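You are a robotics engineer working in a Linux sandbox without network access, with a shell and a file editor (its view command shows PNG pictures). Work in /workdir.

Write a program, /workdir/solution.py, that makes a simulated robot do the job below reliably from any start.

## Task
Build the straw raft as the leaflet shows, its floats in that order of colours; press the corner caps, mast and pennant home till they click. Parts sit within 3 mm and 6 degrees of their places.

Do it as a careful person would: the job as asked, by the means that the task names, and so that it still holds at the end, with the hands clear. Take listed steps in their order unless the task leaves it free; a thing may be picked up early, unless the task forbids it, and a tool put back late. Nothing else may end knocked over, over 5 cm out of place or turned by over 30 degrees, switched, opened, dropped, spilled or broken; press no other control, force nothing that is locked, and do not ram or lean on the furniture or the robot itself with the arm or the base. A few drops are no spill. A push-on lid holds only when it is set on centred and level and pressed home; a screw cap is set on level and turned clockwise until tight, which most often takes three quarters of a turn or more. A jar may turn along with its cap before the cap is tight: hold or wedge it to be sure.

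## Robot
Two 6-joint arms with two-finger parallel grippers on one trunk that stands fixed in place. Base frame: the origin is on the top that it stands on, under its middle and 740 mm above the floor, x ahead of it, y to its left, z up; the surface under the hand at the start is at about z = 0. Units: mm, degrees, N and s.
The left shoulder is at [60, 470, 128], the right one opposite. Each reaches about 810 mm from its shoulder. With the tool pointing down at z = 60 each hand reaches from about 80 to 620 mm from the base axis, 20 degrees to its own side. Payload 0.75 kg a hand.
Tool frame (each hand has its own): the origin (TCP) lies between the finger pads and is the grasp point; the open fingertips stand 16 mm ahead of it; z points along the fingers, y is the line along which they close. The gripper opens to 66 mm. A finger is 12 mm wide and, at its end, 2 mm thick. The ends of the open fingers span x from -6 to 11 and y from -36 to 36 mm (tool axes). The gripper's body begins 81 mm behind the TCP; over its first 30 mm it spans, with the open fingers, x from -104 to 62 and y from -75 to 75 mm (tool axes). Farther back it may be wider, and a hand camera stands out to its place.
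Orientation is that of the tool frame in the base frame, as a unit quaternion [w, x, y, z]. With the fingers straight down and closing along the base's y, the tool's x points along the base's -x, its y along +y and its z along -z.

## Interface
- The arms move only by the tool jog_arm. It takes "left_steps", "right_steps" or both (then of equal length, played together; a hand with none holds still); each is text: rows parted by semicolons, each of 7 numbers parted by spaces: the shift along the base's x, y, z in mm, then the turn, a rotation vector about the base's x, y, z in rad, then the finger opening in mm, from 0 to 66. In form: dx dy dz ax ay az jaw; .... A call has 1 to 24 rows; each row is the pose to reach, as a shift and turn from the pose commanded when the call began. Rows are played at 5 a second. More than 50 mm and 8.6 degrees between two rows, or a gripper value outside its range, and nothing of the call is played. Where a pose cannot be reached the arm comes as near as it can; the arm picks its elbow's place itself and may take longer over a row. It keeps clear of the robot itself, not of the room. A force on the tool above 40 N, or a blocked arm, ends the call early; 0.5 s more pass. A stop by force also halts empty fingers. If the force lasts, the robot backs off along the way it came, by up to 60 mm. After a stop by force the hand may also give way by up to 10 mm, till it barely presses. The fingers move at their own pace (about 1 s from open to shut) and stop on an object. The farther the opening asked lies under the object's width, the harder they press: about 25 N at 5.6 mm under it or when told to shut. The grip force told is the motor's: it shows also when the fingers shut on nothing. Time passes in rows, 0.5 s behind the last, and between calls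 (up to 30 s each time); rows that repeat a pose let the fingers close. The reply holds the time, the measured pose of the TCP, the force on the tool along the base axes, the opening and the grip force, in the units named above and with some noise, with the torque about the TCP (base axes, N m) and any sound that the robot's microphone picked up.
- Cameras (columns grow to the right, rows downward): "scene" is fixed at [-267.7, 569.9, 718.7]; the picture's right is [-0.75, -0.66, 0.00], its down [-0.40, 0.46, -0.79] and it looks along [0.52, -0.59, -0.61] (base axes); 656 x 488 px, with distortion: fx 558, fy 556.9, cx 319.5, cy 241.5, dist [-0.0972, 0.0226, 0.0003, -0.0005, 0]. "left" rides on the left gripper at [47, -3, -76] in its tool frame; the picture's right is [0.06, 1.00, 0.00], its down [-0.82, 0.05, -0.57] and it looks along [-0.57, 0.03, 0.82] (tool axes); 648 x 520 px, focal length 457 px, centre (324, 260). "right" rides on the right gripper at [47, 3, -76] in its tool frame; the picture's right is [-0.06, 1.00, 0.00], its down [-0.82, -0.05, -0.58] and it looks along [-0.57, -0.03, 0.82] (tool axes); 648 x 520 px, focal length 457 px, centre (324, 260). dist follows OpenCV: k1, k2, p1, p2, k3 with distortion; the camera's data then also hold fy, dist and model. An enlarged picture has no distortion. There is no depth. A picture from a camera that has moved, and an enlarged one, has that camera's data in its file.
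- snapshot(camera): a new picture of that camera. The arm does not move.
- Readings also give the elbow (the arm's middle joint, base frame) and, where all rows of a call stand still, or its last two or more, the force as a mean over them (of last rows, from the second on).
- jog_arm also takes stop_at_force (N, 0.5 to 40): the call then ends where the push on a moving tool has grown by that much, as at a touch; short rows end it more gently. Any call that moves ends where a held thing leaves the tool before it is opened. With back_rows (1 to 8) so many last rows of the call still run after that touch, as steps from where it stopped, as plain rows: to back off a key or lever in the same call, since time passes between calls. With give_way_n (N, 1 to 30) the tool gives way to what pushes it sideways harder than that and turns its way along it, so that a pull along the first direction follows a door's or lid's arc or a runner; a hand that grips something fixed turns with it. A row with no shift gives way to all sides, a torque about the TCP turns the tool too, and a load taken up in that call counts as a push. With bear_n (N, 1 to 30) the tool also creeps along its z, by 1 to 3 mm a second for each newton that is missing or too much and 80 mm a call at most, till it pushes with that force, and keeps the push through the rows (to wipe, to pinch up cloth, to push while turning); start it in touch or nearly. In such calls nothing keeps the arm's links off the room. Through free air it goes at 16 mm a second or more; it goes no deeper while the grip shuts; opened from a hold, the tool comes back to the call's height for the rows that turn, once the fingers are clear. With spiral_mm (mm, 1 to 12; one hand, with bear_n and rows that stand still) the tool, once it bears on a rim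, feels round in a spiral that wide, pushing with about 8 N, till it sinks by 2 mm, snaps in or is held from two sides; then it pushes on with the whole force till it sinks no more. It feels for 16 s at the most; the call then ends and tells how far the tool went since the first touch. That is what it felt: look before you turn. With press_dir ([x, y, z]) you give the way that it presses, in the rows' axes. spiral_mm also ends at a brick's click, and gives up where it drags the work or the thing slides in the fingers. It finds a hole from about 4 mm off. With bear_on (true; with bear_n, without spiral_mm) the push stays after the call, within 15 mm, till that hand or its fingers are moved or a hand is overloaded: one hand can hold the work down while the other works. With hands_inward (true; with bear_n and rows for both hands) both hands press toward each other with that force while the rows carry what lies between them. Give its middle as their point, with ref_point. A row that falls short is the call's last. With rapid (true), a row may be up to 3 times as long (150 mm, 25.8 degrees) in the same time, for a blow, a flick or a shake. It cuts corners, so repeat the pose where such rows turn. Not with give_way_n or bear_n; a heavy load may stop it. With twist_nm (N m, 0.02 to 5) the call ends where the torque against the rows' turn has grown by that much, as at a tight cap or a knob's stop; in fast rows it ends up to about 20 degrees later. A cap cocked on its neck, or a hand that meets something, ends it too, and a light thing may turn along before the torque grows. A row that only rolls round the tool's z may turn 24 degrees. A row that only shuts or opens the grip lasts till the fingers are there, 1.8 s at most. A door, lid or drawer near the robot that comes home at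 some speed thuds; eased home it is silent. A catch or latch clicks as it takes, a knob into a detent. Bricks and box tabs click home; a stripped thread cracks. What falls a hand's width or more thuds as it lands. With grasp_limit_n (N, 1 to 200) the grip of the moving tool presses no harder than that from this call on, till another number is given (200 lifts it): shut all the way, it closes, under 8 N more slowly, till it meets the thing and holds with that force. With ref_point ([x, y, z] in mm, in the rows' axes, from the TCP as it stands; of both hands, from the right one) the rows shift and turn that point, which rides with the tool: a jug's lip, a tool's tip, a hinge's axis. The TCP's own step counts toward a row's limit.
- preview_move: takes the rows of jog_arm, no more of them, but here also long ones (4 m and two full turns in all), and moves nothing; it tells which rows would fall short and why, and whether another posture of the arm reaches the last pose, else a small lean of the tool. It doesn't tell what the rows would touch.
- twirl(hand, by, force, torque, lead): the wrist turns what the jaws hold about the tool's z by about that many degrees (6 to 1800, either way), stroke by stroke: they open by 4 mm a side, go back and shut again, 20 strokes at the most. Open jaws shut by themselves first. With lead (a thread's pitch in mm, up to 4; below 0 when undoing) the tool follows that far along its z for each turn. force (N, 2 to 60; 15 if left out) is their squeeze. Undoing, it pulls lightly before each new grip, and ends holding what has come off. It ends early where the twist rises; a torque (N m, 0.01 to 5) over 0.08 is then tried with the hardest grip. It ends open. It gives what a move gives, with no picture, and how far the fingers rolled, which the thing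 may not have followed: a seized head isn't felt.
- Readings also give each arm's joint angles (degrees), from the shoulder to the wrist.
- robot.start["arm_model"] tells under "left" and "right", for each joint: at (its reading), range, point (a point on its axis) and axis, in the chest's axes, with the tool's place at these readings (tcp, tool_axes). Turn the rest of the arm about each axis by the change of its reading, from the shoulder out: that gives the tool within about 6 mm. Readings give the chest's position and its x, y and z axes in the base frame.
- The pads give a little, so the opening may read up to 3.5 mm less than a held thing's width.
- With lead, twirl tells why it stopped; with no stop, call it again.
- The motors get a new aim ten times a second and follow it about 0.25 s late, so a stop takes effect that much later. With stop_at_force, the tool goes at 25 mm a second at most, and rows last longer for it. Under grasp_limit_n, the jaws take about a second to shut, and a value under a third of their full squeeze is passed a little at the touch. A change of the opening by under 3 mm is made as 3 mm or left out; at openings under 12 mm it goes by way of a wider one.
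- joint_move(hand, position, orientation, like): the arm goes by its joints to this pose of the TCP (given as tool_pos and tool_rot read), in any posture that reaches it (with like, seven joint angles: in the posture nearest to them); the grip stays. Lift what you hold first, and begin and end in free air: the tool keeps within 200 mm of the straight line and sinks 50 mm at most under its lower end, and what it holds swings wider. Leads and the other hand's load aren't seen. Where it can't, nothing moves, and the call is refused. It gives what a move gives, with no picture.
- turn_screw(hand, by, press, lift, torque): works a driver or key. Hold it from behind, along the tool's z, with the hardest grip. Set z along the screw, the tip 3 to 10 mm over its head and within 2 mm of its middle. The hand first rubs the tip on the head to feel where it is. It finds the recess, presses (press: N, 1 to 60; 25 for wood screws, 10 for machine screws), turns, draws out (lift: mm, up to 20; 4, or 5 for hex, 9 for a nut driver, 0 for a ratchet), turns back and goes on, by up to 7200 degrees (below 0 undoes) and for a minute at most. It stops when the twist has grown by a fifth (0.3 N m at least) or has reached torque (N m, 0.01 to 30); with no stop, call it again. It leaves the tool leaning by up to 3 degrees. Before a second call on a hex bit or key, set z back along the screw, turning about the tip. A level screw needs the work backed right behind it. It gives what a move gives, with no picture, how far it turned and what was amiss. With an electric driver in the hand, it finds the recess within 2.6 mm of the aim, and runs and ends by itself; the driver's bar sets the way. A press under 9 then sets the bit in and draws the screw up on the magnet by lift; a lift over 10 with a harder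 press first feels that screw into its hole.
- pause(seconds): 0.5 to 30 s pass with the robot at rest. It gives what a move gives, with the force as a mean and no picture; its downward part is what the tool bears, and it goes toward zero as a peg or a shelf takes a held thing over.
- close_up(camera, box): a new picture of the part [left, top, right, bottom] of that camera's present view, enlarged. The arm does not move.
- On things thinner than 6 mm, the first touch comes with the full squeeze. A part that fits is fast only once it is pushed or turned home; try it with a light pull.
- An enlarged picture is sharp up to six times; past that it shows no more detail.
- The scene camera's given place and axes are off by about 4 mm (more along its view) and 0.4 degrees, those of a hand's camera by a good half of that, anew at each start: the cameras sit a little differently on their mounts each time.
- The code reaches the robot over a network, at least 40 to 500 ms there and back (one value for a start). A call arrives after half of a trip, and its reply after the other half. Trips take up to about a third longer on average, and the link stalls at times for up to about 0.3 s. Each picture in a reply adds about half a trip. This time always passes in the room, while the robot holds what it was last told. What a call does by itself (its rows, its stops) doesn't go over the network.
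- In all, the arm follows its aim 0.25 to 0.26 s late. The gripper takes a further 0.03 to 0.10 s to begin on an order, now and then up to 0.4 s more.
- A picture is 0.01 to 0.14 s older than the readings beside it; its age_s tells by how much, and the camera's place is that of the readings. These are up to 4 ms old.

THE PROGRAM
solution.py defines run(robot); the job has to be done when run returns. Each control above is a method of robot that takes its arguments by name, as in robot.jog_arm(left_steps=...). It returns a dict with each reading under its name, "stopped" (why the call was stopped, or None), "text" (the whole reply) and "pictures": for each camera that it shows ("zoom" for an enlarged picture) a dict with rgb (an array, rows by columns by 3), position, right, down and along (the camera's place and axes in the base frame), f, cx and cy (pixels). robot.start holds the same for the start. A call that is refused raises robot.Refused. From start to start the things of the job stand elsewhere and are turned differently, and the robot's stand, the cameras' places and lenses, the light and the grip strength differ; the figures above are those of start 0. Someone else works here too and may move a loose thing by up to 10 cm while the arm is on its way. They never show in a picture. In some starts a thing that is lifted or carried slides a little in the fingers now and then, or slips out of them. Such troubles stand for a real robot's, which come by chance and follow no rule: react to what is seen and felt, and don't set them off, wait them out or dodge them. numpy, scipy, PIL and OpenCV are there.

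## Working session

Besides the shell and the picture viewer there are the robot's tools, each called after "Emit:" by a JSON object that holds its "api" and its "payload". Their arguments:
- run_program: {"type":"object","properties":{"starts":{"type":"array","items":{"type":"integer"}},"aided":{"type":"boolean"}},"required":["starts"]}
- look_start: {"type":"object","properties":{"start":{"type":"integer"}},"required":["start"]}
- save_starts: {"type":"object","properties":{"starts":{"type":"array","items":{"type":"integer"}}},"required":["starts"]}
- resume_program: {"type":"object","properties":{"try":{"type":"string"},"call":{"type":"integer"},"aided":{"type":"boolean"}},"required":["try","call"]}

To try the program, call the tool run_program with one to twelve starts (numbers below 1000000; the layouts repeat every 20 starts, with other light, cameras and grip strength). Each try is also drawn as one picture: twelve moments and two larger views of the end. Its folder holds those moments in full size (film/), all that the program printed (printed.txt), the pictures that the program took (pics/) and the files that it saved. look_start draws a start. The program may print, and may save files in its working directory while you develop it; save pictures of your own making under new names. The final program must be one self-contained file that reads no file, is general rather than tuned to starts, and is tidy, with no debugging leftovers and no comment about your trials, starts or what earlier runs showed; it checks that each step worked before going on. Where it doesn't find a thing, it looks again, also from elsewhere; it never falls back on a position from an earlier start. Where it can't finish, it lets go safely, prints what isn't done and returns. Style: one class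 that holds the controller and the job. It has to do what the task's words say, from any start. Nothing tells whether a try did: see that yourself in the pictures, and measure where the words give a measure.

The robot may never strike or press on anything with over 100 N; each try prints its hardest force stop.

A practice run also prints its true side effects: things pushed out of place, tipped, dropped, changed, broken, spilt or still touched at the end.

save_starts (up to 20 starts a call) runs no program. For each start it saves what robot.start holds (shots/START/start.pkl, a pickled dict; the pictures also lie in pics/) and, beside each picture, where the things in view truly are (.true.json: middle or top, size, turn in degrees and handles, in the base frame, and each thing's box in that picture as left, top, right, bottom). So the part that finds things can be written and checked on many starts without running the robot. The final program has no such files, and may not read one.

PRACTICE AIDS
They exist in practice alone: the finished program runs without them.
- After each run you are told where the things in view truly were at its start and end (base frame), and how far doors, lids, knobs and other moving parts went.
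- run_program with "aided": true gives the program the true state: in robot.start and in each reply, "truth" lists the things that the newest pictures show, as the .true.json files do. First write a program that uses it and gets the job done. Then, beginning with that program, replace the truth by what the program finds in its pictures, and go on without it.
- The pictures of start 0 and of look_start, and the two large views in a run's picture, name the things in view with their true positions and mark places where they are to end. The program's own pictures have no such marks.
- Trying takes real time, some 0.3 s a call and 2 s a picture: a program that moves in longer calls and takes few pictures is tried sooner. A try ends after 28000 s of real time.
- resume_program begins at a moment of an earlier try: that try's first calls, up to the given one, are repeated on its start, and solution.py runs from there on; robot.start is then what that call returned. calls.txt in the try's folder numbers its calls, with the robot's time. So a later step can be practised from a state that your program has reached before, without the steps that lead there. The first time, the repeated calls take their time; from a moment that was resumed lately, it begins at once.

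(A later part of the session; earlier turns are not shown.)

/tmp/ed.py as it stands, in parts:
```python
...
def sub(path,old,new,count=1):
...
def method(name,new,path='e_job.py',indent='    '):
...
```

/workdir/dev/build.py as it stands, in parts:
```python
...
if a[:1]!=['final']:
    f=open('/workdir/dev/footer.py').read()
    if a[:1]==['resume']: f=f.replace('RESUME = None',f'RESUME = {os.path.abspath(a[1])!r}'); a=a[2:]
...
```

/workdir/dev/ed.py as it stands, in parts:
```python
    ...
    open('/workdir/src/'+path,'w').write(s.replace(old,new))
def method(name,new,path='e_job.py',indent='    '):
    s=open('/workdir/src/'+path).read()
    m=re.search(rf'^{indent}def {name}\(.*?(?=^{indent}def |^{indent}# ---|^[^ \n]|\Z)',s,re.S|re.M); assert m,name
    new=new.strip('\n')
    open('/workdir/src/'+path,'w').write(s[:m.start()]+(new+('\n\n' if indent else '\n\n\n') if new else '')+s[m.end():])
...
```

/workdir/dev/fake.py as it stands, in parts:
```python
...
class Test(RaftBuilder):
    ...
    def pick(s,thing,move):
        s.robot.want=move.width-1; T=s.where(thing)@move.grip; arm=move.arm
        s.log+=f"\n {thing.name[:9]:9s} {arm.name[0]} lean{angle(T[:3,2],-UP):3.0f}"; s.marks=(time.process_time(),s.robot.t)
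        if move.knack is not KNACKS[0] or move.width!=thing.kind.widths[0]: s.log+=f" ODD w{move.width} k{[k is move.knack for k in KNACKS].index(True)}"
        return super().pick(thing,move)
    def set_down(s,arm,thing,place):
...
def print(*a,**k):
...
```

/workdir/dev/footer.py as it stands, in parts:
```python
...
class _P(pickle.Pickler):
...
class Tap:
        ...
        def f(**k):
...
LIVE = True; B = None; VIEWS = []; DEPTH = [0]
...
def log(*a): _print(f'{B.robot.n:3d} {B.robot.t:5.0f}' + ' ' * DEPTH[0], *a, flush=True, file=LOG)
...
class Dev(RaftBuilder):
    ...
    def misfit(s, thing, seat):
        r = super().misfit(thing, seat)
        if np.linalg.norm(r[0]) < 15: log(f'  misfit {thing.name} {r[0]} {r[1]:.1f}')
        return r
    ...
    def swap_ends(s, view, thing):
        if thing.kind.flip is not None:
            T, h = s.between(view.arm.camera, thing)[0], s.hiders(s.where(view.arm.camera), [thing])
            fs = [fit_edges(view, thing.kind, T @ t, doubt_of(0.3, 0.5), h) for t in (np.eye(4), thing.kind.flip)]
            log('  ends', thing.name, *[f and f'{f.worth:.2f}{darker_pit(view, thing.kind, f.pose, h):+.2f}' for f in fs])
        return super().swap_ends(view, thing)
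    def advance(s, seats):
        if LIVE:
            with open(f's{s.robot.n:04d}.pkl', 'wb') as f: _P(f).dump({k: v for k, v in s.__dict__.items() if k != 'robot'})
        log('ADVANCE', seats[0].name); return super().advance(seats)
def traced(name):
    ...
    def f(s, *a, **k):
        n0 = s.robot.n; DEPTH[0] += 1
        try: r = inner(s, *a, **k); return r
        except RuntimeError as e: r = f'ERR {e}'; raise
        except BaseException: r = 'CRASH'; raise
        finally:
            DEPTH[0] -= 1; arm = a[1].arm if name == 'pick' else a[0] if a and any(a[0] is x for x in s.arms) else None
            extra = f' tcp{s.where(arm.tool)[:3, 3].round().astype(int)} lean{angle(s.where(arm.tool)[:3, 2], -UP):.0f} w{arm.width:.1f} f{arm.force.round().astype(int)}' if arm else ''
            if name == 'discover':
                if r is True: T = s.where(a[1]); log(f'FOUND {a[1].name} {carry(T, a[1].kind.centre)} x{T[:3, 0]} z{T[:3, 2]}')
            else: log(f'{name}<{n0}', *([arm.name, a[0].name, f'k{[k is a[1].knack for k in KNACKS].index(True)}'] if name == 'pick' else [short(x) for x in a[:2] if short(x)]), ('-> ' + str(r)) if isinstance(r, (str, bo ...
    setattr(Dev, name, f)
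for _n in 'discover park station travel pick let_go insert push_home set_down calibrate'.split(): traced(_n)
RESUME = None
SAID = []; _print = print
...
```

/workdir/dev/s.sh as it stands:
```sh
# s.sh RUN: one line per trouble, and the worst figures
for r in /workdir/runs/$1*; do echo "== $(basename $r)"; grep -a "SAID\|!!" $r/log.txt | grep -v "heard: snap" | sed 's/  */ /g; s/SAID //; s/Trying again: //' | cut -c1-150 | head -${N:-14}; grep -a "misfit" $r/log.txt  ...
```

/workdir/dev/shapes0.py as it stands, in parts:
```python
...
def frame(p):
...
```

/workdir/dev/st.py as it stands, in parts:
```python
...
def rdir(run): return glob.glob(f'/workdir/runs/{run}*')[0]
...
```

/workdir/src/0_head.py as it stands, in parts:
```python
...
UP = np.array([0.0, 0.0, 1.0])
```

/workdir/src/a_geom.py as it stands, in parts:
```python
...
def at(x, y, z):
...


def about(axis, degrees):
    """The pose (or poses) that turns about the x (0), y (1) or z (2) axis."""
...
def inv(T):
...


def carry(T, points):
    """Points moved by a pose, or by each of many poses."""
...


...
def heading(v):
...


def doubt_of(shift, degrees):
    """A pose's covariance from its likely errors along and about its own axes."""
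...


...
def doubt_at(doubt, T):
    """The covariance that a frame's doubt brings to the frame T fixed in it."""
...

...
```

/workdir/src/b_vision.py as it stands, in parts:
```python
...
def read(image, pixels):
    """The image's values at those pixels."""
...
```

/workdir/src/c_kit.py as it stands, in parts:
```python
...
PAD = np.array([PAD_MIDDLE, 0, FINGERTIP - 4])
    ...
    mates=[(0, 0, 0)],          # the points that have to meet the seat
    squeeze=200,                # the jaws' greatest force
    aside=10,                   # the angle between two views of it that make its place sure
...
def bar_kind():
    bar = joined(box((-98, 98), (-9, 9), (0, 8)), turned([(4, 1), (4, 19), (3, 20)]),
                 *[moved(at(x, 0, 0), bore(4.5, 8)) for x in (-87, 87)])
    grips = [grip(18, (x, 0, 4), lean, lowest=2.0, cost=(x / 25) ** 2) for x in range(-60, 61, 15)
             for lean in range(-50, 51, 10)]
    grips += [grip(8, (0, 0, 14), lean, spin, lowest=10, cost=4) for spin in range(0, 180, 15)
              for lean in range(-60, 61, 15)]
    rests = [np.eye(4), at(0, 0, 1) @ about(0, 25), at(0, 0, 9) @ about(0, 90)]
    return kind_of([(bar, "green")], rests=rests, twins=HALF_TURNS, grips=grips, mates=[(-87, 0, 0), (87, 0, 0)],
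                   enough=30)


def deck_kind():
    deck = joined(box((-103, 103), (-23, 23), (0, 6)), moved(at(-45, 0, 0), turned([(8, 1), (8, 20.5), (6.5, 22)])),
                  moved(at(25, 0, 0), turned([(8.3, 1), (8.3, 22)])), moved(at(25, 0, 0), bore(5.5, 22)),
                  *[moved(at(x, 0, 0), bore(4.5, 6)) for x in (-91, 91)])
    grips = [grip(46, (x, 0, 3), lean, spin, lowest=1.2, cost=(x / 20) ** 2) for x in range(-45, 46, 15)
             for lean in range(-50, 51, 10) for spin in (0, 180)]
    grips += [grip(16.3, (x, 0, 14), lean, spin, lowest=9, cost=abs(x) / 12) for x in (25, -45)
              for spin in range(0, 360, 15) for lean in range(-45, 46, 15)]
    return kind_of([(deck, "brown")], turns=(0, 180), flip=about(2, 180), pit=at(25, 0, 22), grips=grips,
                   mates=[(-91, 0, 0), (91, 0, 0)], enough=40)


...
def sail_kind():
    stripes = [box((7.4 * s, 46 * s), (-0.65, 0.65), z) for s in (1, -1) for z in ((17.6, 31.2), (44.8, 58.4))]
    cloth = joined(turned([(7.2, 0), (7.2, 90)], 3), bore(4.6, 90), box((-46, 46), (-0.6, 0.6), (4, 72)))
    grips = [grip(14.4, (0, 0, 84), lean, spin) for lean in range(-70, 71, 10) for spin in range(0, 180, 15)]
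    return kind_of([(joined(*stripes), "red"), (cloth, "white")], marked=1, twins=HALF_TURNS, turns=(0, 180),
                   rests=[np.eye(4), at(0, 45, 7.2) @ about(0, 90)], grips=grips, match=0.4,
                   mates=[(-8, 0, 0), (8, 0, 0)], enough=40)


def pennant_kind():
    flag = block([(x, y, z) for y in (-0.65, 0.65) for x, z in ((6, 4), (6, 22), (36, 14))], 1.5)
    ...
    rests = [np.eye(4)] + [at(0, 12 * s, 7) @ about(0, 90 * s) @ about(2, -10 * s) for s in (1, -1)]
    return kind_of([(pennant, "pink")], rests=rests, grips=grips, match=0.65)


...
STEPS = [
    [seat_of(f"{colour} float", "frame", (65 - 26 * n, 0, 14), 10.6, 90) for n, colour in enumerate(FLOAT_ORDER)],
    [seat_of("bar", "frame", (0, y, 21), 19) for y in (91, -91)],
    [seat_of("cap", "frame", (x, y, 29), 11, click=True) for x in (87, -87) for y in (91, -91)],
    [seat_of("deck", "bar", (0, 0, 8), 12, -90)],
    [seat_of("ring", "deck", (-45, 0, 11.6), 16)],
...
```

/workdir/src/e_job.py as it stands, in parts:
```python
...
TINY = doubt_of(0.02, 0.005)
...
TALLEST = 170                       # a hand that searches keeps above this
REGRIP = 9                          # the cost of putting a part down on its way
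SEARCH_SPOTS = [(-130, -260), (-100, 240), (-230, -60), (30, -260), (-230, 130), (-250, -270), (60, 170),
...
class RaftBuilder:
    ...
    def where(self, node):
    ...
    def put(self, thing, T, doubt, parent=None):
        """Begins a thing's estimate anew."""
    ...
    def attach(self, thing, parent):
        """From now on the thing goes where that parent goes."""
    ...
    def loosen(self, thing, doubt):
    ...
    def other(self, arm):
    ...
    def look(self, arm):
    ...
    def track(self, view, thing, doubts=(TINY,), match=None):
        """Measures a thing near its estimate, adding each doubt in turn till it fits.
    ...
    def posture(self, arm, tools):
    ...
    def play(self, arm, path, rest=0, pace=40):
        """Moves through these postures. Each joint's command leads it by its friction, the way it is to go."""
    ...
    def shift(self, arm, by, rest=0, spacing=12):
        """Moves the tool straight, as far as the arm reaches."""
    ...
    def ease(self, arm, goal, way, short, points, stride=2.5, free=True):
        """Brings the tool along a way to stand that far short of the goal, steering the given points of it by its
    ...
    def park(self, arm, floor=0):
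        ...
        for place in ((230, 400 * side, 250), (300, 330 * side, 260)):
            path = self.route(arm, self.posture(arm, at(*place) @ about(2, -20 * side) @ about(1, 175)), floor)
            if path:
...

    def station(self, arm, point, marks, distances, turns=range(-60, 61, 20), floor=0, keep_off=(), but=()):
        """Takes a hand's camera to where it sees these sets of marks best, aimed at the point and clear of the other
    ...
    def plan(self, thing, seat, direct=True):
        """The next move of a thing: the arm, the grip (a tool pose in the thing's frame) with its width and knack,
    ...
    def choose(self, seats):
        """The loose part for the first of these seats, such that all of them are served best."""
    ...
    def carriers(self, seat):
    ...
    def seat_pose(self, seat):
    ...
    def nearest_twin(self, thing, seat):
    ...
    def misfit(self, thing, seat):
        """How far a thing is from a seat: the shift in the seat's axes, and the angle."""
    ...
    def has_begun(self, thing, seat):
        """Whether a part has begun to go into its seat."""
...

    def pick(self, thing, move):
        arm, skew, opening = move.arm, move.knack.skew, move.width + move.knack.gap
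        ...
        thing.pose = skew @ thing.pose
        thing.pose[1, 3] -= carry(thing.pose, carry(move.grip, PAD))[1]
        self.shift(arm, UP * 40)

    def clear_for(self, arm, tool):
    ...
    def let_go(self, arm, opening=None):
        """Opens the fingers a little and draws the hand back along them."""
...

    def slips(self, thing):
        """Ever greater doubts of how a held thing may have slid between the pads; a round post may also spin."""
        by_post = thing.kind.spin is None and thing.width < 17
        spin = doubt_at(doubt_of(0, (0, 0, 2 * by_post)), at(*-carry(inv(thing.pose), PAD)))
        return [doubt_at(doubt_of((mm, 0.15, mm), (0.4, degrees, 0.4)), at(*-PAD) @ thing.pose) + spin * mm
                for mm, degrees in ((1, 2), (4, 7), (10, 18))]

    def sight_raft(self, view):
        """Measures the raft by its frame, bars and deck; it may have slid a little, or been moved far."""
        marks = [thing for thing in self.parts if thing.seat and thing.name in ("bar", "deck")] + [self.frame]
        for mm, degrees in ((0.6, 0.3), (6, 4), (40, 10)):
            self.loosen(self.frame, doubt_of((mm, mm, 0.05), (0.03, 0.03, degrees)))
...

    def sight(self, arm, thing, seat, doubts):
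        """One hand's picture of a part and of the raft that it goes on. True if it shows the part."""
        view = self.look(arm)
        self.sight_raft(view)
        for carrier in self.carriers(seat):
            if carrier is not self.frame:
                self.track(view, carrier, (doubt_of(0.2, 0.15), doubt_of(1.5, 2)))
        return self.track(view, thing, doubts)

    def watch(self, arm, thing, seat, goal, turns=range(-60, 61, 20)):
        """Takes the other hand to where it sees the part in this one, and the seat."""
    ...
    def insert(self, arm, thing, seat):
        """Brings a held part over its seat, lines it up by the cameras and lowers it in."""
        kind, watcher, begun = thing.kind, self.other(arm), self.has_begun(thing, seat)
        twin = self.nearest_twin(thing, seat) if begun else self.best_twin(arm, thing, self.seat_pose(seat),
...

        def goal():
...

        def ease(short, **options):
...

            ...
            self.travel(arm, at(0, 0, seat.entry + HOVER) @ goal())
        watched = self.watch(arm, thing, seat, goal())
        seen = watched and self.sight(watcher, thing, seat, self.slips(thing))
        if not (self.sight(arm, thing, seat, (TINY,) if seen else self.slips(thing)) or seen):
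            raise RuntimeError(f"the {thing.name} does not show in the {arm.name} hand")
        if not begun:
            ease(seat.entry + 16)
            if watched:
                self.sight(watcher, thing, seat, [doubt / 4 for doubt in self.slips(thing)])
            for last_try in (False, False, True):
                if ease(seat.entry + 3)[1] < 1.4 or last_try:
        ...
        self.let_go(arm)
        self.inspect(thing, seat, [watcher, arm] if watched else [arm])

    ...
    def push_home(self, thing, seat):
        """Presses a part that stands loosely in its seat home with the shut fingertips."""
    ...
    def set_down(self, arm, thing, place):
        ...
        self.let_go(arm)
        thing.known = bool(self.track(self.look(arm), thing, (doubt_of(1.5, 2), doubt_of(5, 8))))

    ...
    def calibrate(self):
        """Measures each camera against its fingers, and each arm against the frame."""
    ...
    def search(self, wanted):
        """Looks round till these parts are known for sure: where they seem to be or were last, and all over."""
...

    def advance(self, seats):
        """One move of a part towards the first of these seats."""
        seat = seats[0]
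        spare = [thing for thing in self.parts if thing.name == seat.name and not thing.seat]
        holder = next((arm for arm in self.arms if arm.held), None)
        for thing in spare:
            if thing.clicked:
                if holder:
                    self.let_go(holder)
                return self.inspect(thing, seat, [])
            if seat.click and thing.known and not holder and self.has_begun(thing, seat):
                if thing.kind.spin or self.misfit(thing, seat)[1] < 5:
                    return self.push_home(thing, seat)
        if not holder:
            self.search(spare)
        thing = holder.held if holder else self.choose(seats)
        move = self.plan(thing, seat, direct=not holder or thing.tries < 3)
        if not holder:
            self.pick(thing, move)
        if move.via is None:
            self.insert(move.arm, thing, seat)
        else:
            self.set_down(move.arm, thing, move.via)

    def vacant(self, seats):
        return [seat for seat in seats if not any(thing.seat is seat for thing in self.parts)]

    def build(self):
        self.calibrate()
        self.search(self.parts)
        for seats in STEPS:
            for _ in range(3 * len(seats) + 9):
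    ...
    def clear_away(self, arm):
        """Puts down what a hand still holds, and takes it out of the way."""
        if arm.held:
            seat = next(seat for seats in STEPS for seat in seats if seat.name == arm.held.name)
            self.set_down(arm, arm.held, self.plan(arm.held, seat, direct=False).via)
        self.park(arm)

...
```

View /workdir/dev/o.png

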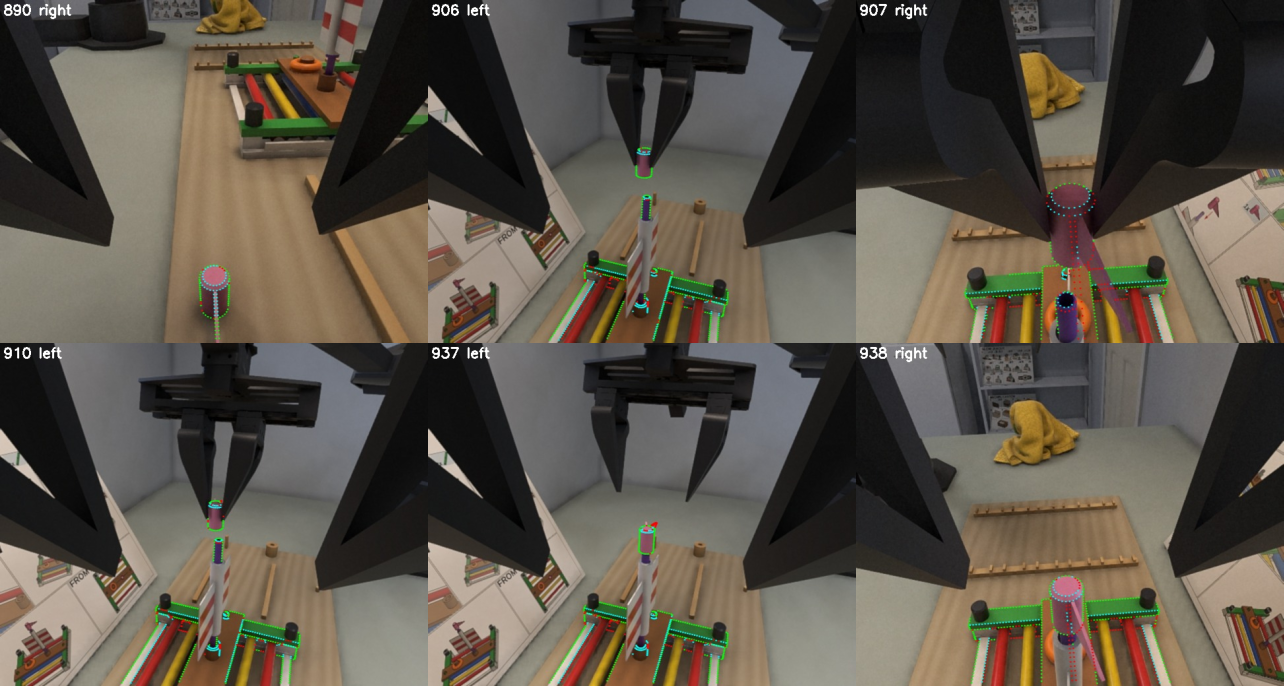

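```bash
cd /workdir && cat > /tmp/e.py <<'E'
exec(open('/workdir/dev/ed.py').read())
K='c_kit.py'; J='e_job.py'
sub(K,'''    squeeze=200, ''','''    rolls=0.0,                  # how far it may roll between the pads when it is held by a round part
    squeeze=200, ''')
sub(K,'''mates=[(-87, 0, 0), (87, 0, 0)],
                   enough=30)''','''mates=[(-87, 0, 0), (87, 0, 0)],
                   enough=30, rolls=1.5)''')
sub(K,'''mates=[(-91, 0, 0), (91, 0, 0)], enough=40)''','''mates=[(-91, 0, 0), (91, 0, 0)], enough=40, rolls=1.5)''')
sub(K,'''mates=[(-8, 0, 0), (8, 0, 0)], enough=40)''','''mates=[(-15, 0, 0), (15, 0, 0)], enough=40, rolls=7)''')
sub(K,'''grips=grips, match=0.65)''','''grips=grips, match=0.65, rolls=10,
                   mates=[(-15, 0, 0), (15, 0, 0)])''')
sub(J,'''REGRIP = 9 ''','''ASTRAY, ASKEW = 2.4, 3.8            # how far from its seat a part may seem to be
REGRIP = 9 ''')
method('slips','''
    def slips(self, thing):
        """Ever greater doubts of how a held thing may have slid or rolled between the pads."""
        roll = doubt_at(doubt_of(0, (0, 0, thing.kind.rolls * (thing.width < 17))), at(*-carry(inv(thing.pose), PAD)))
        return [doubt_at(doubt_of((mm, 0.15, mm), (0.4, degrees, 0.4)), at(*-PAD) @ thing.pose) + roll * mm
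                for mm, degrees in ((1, 2), (4, 7), (10, 18))]

    def settlings(self, thing):
        """Ever greater doubts of how a thing may have moved as it was let go."""
        return [doubt_of(mm, (degrees, degrees, degrees + thing.kind.rolls)) for mm, degrees in ((1.2, 1.5), (5, 8))]
''')
sub(J,'''    def sight(self, arm, thing, seat, doubts):
        """One hand's picture of a part and of the raft that it goes on. True if it shows the part."""
        view = self.look(arm)
        self.sight_raft(view)
        for carrier in self.carriers(seat):
            if carrier is not self.frame:
                self.track(view, carrier, (doubt_of(0.2, 0.15), doubt_of(1.5, 2)))
        return self.track(view, thing, doubts)
''','''    def sight(self, arms, thing, seat, doubts):
        """These hands' pictures of a part and of the raft that it goes on. True if one shows the part."""
        seen = False
        for arm in arms:
            view = self.look(arm)
            self.sight_raft(view)
            for carrier in self.carriers(seat):
                if carrier is not self.frame:
                    self.track(view, carrier, (doubt_of(0.2, 0.15), doubt_of(1.5, 2)))
            seen = self.track(view, thing, [TINY, *doubts[:2]] if seen else doubts) or seen
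        return seen
''')
sub(J,'''        watched = self.watch(arm, thing, seat, goal())
        seen = watched and self.sight(watcher, thing, seat, self.slips(thing))
        if not (self.sight(arm, thing, seat, (TINY,) if seen else self.slips(thing)) or seen):
            raise RuntimeError(f"the {thing.name} does not show in the {arm.name} hand")
        if not begun:
            ease(seat.entry + 16)
            if watched:
                self.sight(watcher, thing, seat, [doubt / 4 for doubt in self.slips(thing)])
''','''        eyes = [self.other(arm), arm] if self.watch(arm, thing, seat, goal()) else [arm]
        if not self.sight(eyes, thing, seat, self.slips(thing)):
            raise RuntimeError(f"the {thing.name} does not show in the {arm.name} hand")
        if not begun:
            ease(seat.entry + 16)
            self.sight(eyes if thing.kind.rolls > 5 else eyes[:1], thing, seat, [doubt / 4 for doubt in self.slips(thing)])
''')
sub(J,'kind, watcher, begun = thing.kind, self.other(arm), self.has_begun(thing, seat)','kind, begun = thing.kind, self.has_begun(thing, seat)')
sub(J,'self.inspect(thing, seat, [watcher, arm] if watched else [arm])','self.inspect(thing, seat, eyes)')
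method('inspect','''
    def turn_true(self, thing, seat):
        """Turns a part that sits on the mast to its heading."""
        move = self.plan(thing, seat)
        self.grasp(thing, move)
        if self.sight([move.arm], thing, seat, self.slips(thing)):
            now = self.where(thing)
            turn = heading((inv(now) @ self.seat_pose(seat) @ self.nearest_twin(thing, seat))[:3, 0])
            goals = now @ about(2, np.linspace(0, turn, 2 + int(abs(turn) / 4))[1:]) @ inv(thing.pose)
            self.play(move.arm, self.posture(move.arm, goals), rest=2)
        self.let_go(move.arm)
        self.inspect(thing, seat, [move.arm])

    def inspect(self, thing, seat, arms):
        """Looks at a part that was let go, and counts it as fitted if it is in its seat and has clicked if it must."""
        self.fitting = None
        seen = self.sight(arms, thing, seat, self.settlings(thing))
        if thing.clicked:
            place = self.seat_pose(seat) @ about(2, heading((inv(self.seat_pose(seat)) @ self.where(thing))[:3, 0]))
            self.put(thing, inv(self.where(self.frame)) @ place, doubt_of(0.4, 1), self.frame)
        elif not seen:
            thing.known = False
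            raise RuntimeError(f"the {thing.name} is not where it was let go")
        elif seat.click and thing.pushed < 2:
            raise RuntimeError(f"the {thing.name} has not clicked")
        off, turn = self.misfit(thing, seat)
        if np.linalg.norm(off) > ASTRAY or turn > ASKEW:
            thing.pushed = 0
            raise RuntimeError(f"the {thing.name} sits {np.linalg.norm(off):.1f} mm and {turn:.0f} degrees off")
        thing.seat = seat
        self.attach(thing, self.frame)
''')
sub(J,'    def pick(self, thing, move):','    def grasp(self, thing, move):')
sub(J,'''carry(move.grip, PAD))[1]
        self.shift(arm, UP * 40)
''','''carry(move.grip, PAD))[1]
''')
sub(J,'thing.known = bool(self.track(self.look(arm), thing, (doubt_of(1.5, 2), doubt_of(5, 8))))','thing.known = bool(self.track(self.look(arm), thing, self.settlings(thing)))')
method('advance','''
    def advance(self, seats):
        """One move of a part towards the first of these seats."""
        seat = seats[0]
        spare = [thing for thing in self.parts if thing.name == seat.name and not thing.seat]
        holder = next((arm for arm in self.arms if arm.held), None)
        if holder and holder.held.clicked:
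            thing = holder.held
            self.let_go(holder)
            return self.inspect(thing, seat, [holder])
        for thing in spare:
            if not holder and (thing.clicked or thing.known and self.has_begun(thing, seat)):
                askew = seat.on == "mast" and self.misfit(thing, seat)[1] > ASKEW
                if askew and (thing.clicked or not seat.click):
                    return self.turn_true(thing, seat)
                if thing.clicked:
                    return self.inspect(thing, seat, [])
                if seat.click and not askew:
                    return self.push_home(thing, seat)
        if not holder:
            self.search(spare)
        thing = holder.held if holder else self.choose(seats)
        move = self.plan(thing, seat, direct=not holder or thing.tries < 3)
        if not holder:
            self.grasp(thing, move)
            self.shift(move.arm, UP * 40)
        if move.via is None:
            self.insert(move.arm, thing, seat)
        else:
            self.set_down(move.arm, thing, move.via)
''')
method('build','''
    def review(self):
        """Measures the whole raft from both sides. Gives the parts that are not in their places."""
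        marks = [carry(self.where(thing), thing.kind.probes[:30]) for thing in (self.frame, *self.parts[-2:])]
        for thing in self.parts:
            self.loosen(thing, doubt_of(0.3, (0.3, 0.3, 0.3 + thing.kind.rolls)))
        for arm in self.arms:
            if self.station(arm, carry(self.frame.pose, (0, 0, 90)), marks, (330, 380, 430), but=self.things):
                view = self.look(arm)
                self.sight_raft(view)
                for thing in self.parts:
                    self.track(view, thing, (TINY, doubt_of(3, 3)) if thing.kind.size > 20 else (TINY,))
        misfits = [(thing, *self.misfit(thing, thing.seat)) for thing in self.parts]
        return [thing for thing, off, turn in misfits if np.linalg.norm(off) > 3 or turn > ASKEW + 1]

    def fill(self, seats):
        for _ in range(3 * len(seats) + 9):
            if self.vacant(seats):
                try:
                    self.advance(self.vacant(seats))
                except RuntimeError as trouble:
                    print(f"Trying again: {trouble}.")
        if self.vacant(seats):
            raise RuntimeError(f"the {self.vacant(seats)[0].name} would not go in")

    def build(self):
        self.calibrate()
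        self.search(self.parts)
        for _ in range(3):
            for seats in STEPS:
                self.fill(seats)
            astray = self.review()
            on_mast = all(thing.seat.on == "mast" for thing in astray)
            for thing in astray:
                thing.seat = None
            if not astray or not on_mast:
                break
''')
sub(J,'''        """Puts down what a hand still holds, and takes it out of the way."""
        if arm.held:
''','''        """Puts down what a hand still holds, and takes it out of the way."""
        if arm.held and arm.held.clicked:
            self.let_go(arm)
        elif arm.held:
''')
sub(J,'at(*place) @ about(2, -20 * side) @ about(1, 175)','at(*place) @ about(2, -50 * side) @ about(1, 165)')
s=open('/workdir/dev/fake.py').read()
s=s.replace('def pick(','def grasp(').replace('super().pick(','super().grasp(')
open('/workdir/dev/fake.py','w').write(s)
s=open('/workdir/dev/footer.py').read()
s=s.replace("name == 'pick'","name == 'grasp'").replace("travel pick let_go","travel grasp turn_true let_go")
s=s.replace('''        if np.linalg.norm(r[0]) < 15: log''','''        if getattr(s, 'quiet', 0): s.quiet.append(f'{thing.name[:3]} {np.linalg.norm(r[0]):.1f}/{r[1]:.1f}')
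        elif np.linalg.norm(r[0]) < 15: log''')
s=s.replace('''    def advance(s, seats):''','''    def review(s):
        s.save(); s.quiet = ['REVIEW']
        try: return super().review()
        finally: log(*s.quiet); s.quiet = 0
    def save(s):
        if LIVE:
            with open(f's{s.robot.n:04d}.pkl', 'wb') as f: _P(f).dump({k: v for k, v in s.__dict__.items() if k != 'robot'})
    def advance(s, seats):''').replace('''        if LIVE:
            with open(f's{s.robot.n:04d}.pkl', 'wb') as f: _P(f).dump({k: v for k, v in s.__dict__.items() if k != 'robot'})
        log('ADVANCE\'''','''        s.save(); log('ADVANCE\'''')
s=s.replace("        if thing.kind.flip is not None:\n            T, h","        if thing.kind.flip is not None and LIVE:\n            T, h")
open('/workdir/dev/footer.py','w').write(s)
open('/workdir/dev/s.sh','w').write('''# s.sh RUN: one line per trouble, and the review
for r in /workdir/runs/$1*; do echo "== $(basename $r)"; grep -a "SAID\\|!!\\|REVIEW" $r/log.txt | grep -v "heard: snap\\|raft is built" | sed 's/  */ /g; s/SAID //; s/Trying again: //' | cut -c1-260 | head -${N:-14}; done
''')
E
python3 /tmp/e.py && python3 dev/fake.py 0 11 16 && cat > /tmp/x.py <<'E'
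_adv = Dev.advance
def advance(s, seats):
    if seats[0].name == 'pennant' and not getattr(s, 'once', 0):
        s.once = 1
    return _adv(s, seats)
E
python3 - <<'E'
exec(open('/workdir/dev/st.py').read())
import os
print(sorted(os.listdir(rdir('020_start29')))[-3:], [f for f in os.listdir(rdir('020_start29')) if f.startswith('s08')])
E
python3 dev/build.py resume runs/020_start29/s0888.pkl
```

```text
== 0: cpu 21 robot 838 calls 665 pics 106 bar       r lean 30 ODD w8 k0; cap       l lean 30 ODD w16 k2; deck      r lean 15 ODD w16.3 k0
== 11: cpu 25 robot 871 calls 686 pics 106 deck      r lean 30 ODD w16.3 k0
== 16: cpu 21 robot 818 calls 660 pics 106 deck      r lean  0 ODD w16.3 k0
['v0937.jpg', 'v0938.jpg', 'v1000.jpg'] ['s0888.pkl', 's0834.pkl']
1982 lines
```

```bash
cd /workdir && ls && ls src dev && wc -l src/* && ls runs | tail -8
```

```text
dev
pics
runs
shots
solution.py
src
start0
dev:
P1.json
P2.json
all.sh
b_vision_old.py
ba.py
base.py
build.py
cams.pkl
cams2.pkl
camvar.py
cat.py
cmd.py
col.py
ed.py
exp2.py
exp3.py
exp4.py
exp5.py
exp6.py
exp7.py
exp8.py
fake.py
footer.py
frame.py
g.py
kin.py
l.sh
lay.py
layouts.txt
lib.py
m0.png
m1.png
m2.png
m3.png
mont.py
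mot.pkl
o.png
o2.png
replay.py
s.sh
shapes0.py
shapes1.py
st.py
t1.py
t10.py
t11.py
t12.py
t13.py
t14.py
t15.py
t16.py
t17.py
t18.py
t19.py
t2.py
t20.py
t21.py
t22.py
t23.py
t3.py
t4.py
t5.py
t6.py
t7.py
t8.py
t9.py
tr.py
txt.py
why.py
z.py

src:
0_head.py
a_geom.py
b_vision.py
c_kit.py
d_arm.py
e_job.py
   19 src/0_head.py
  244 src/a_geom.py
  275 src/b_vision.py
  183 src/c_kit.py
  104 src/d_arm.py
 1026 src/e_job.py
 1851 total
017_start27
018_start27
019_start20
019_start30
020_start29
020_start33
020_start39
020_start50
```

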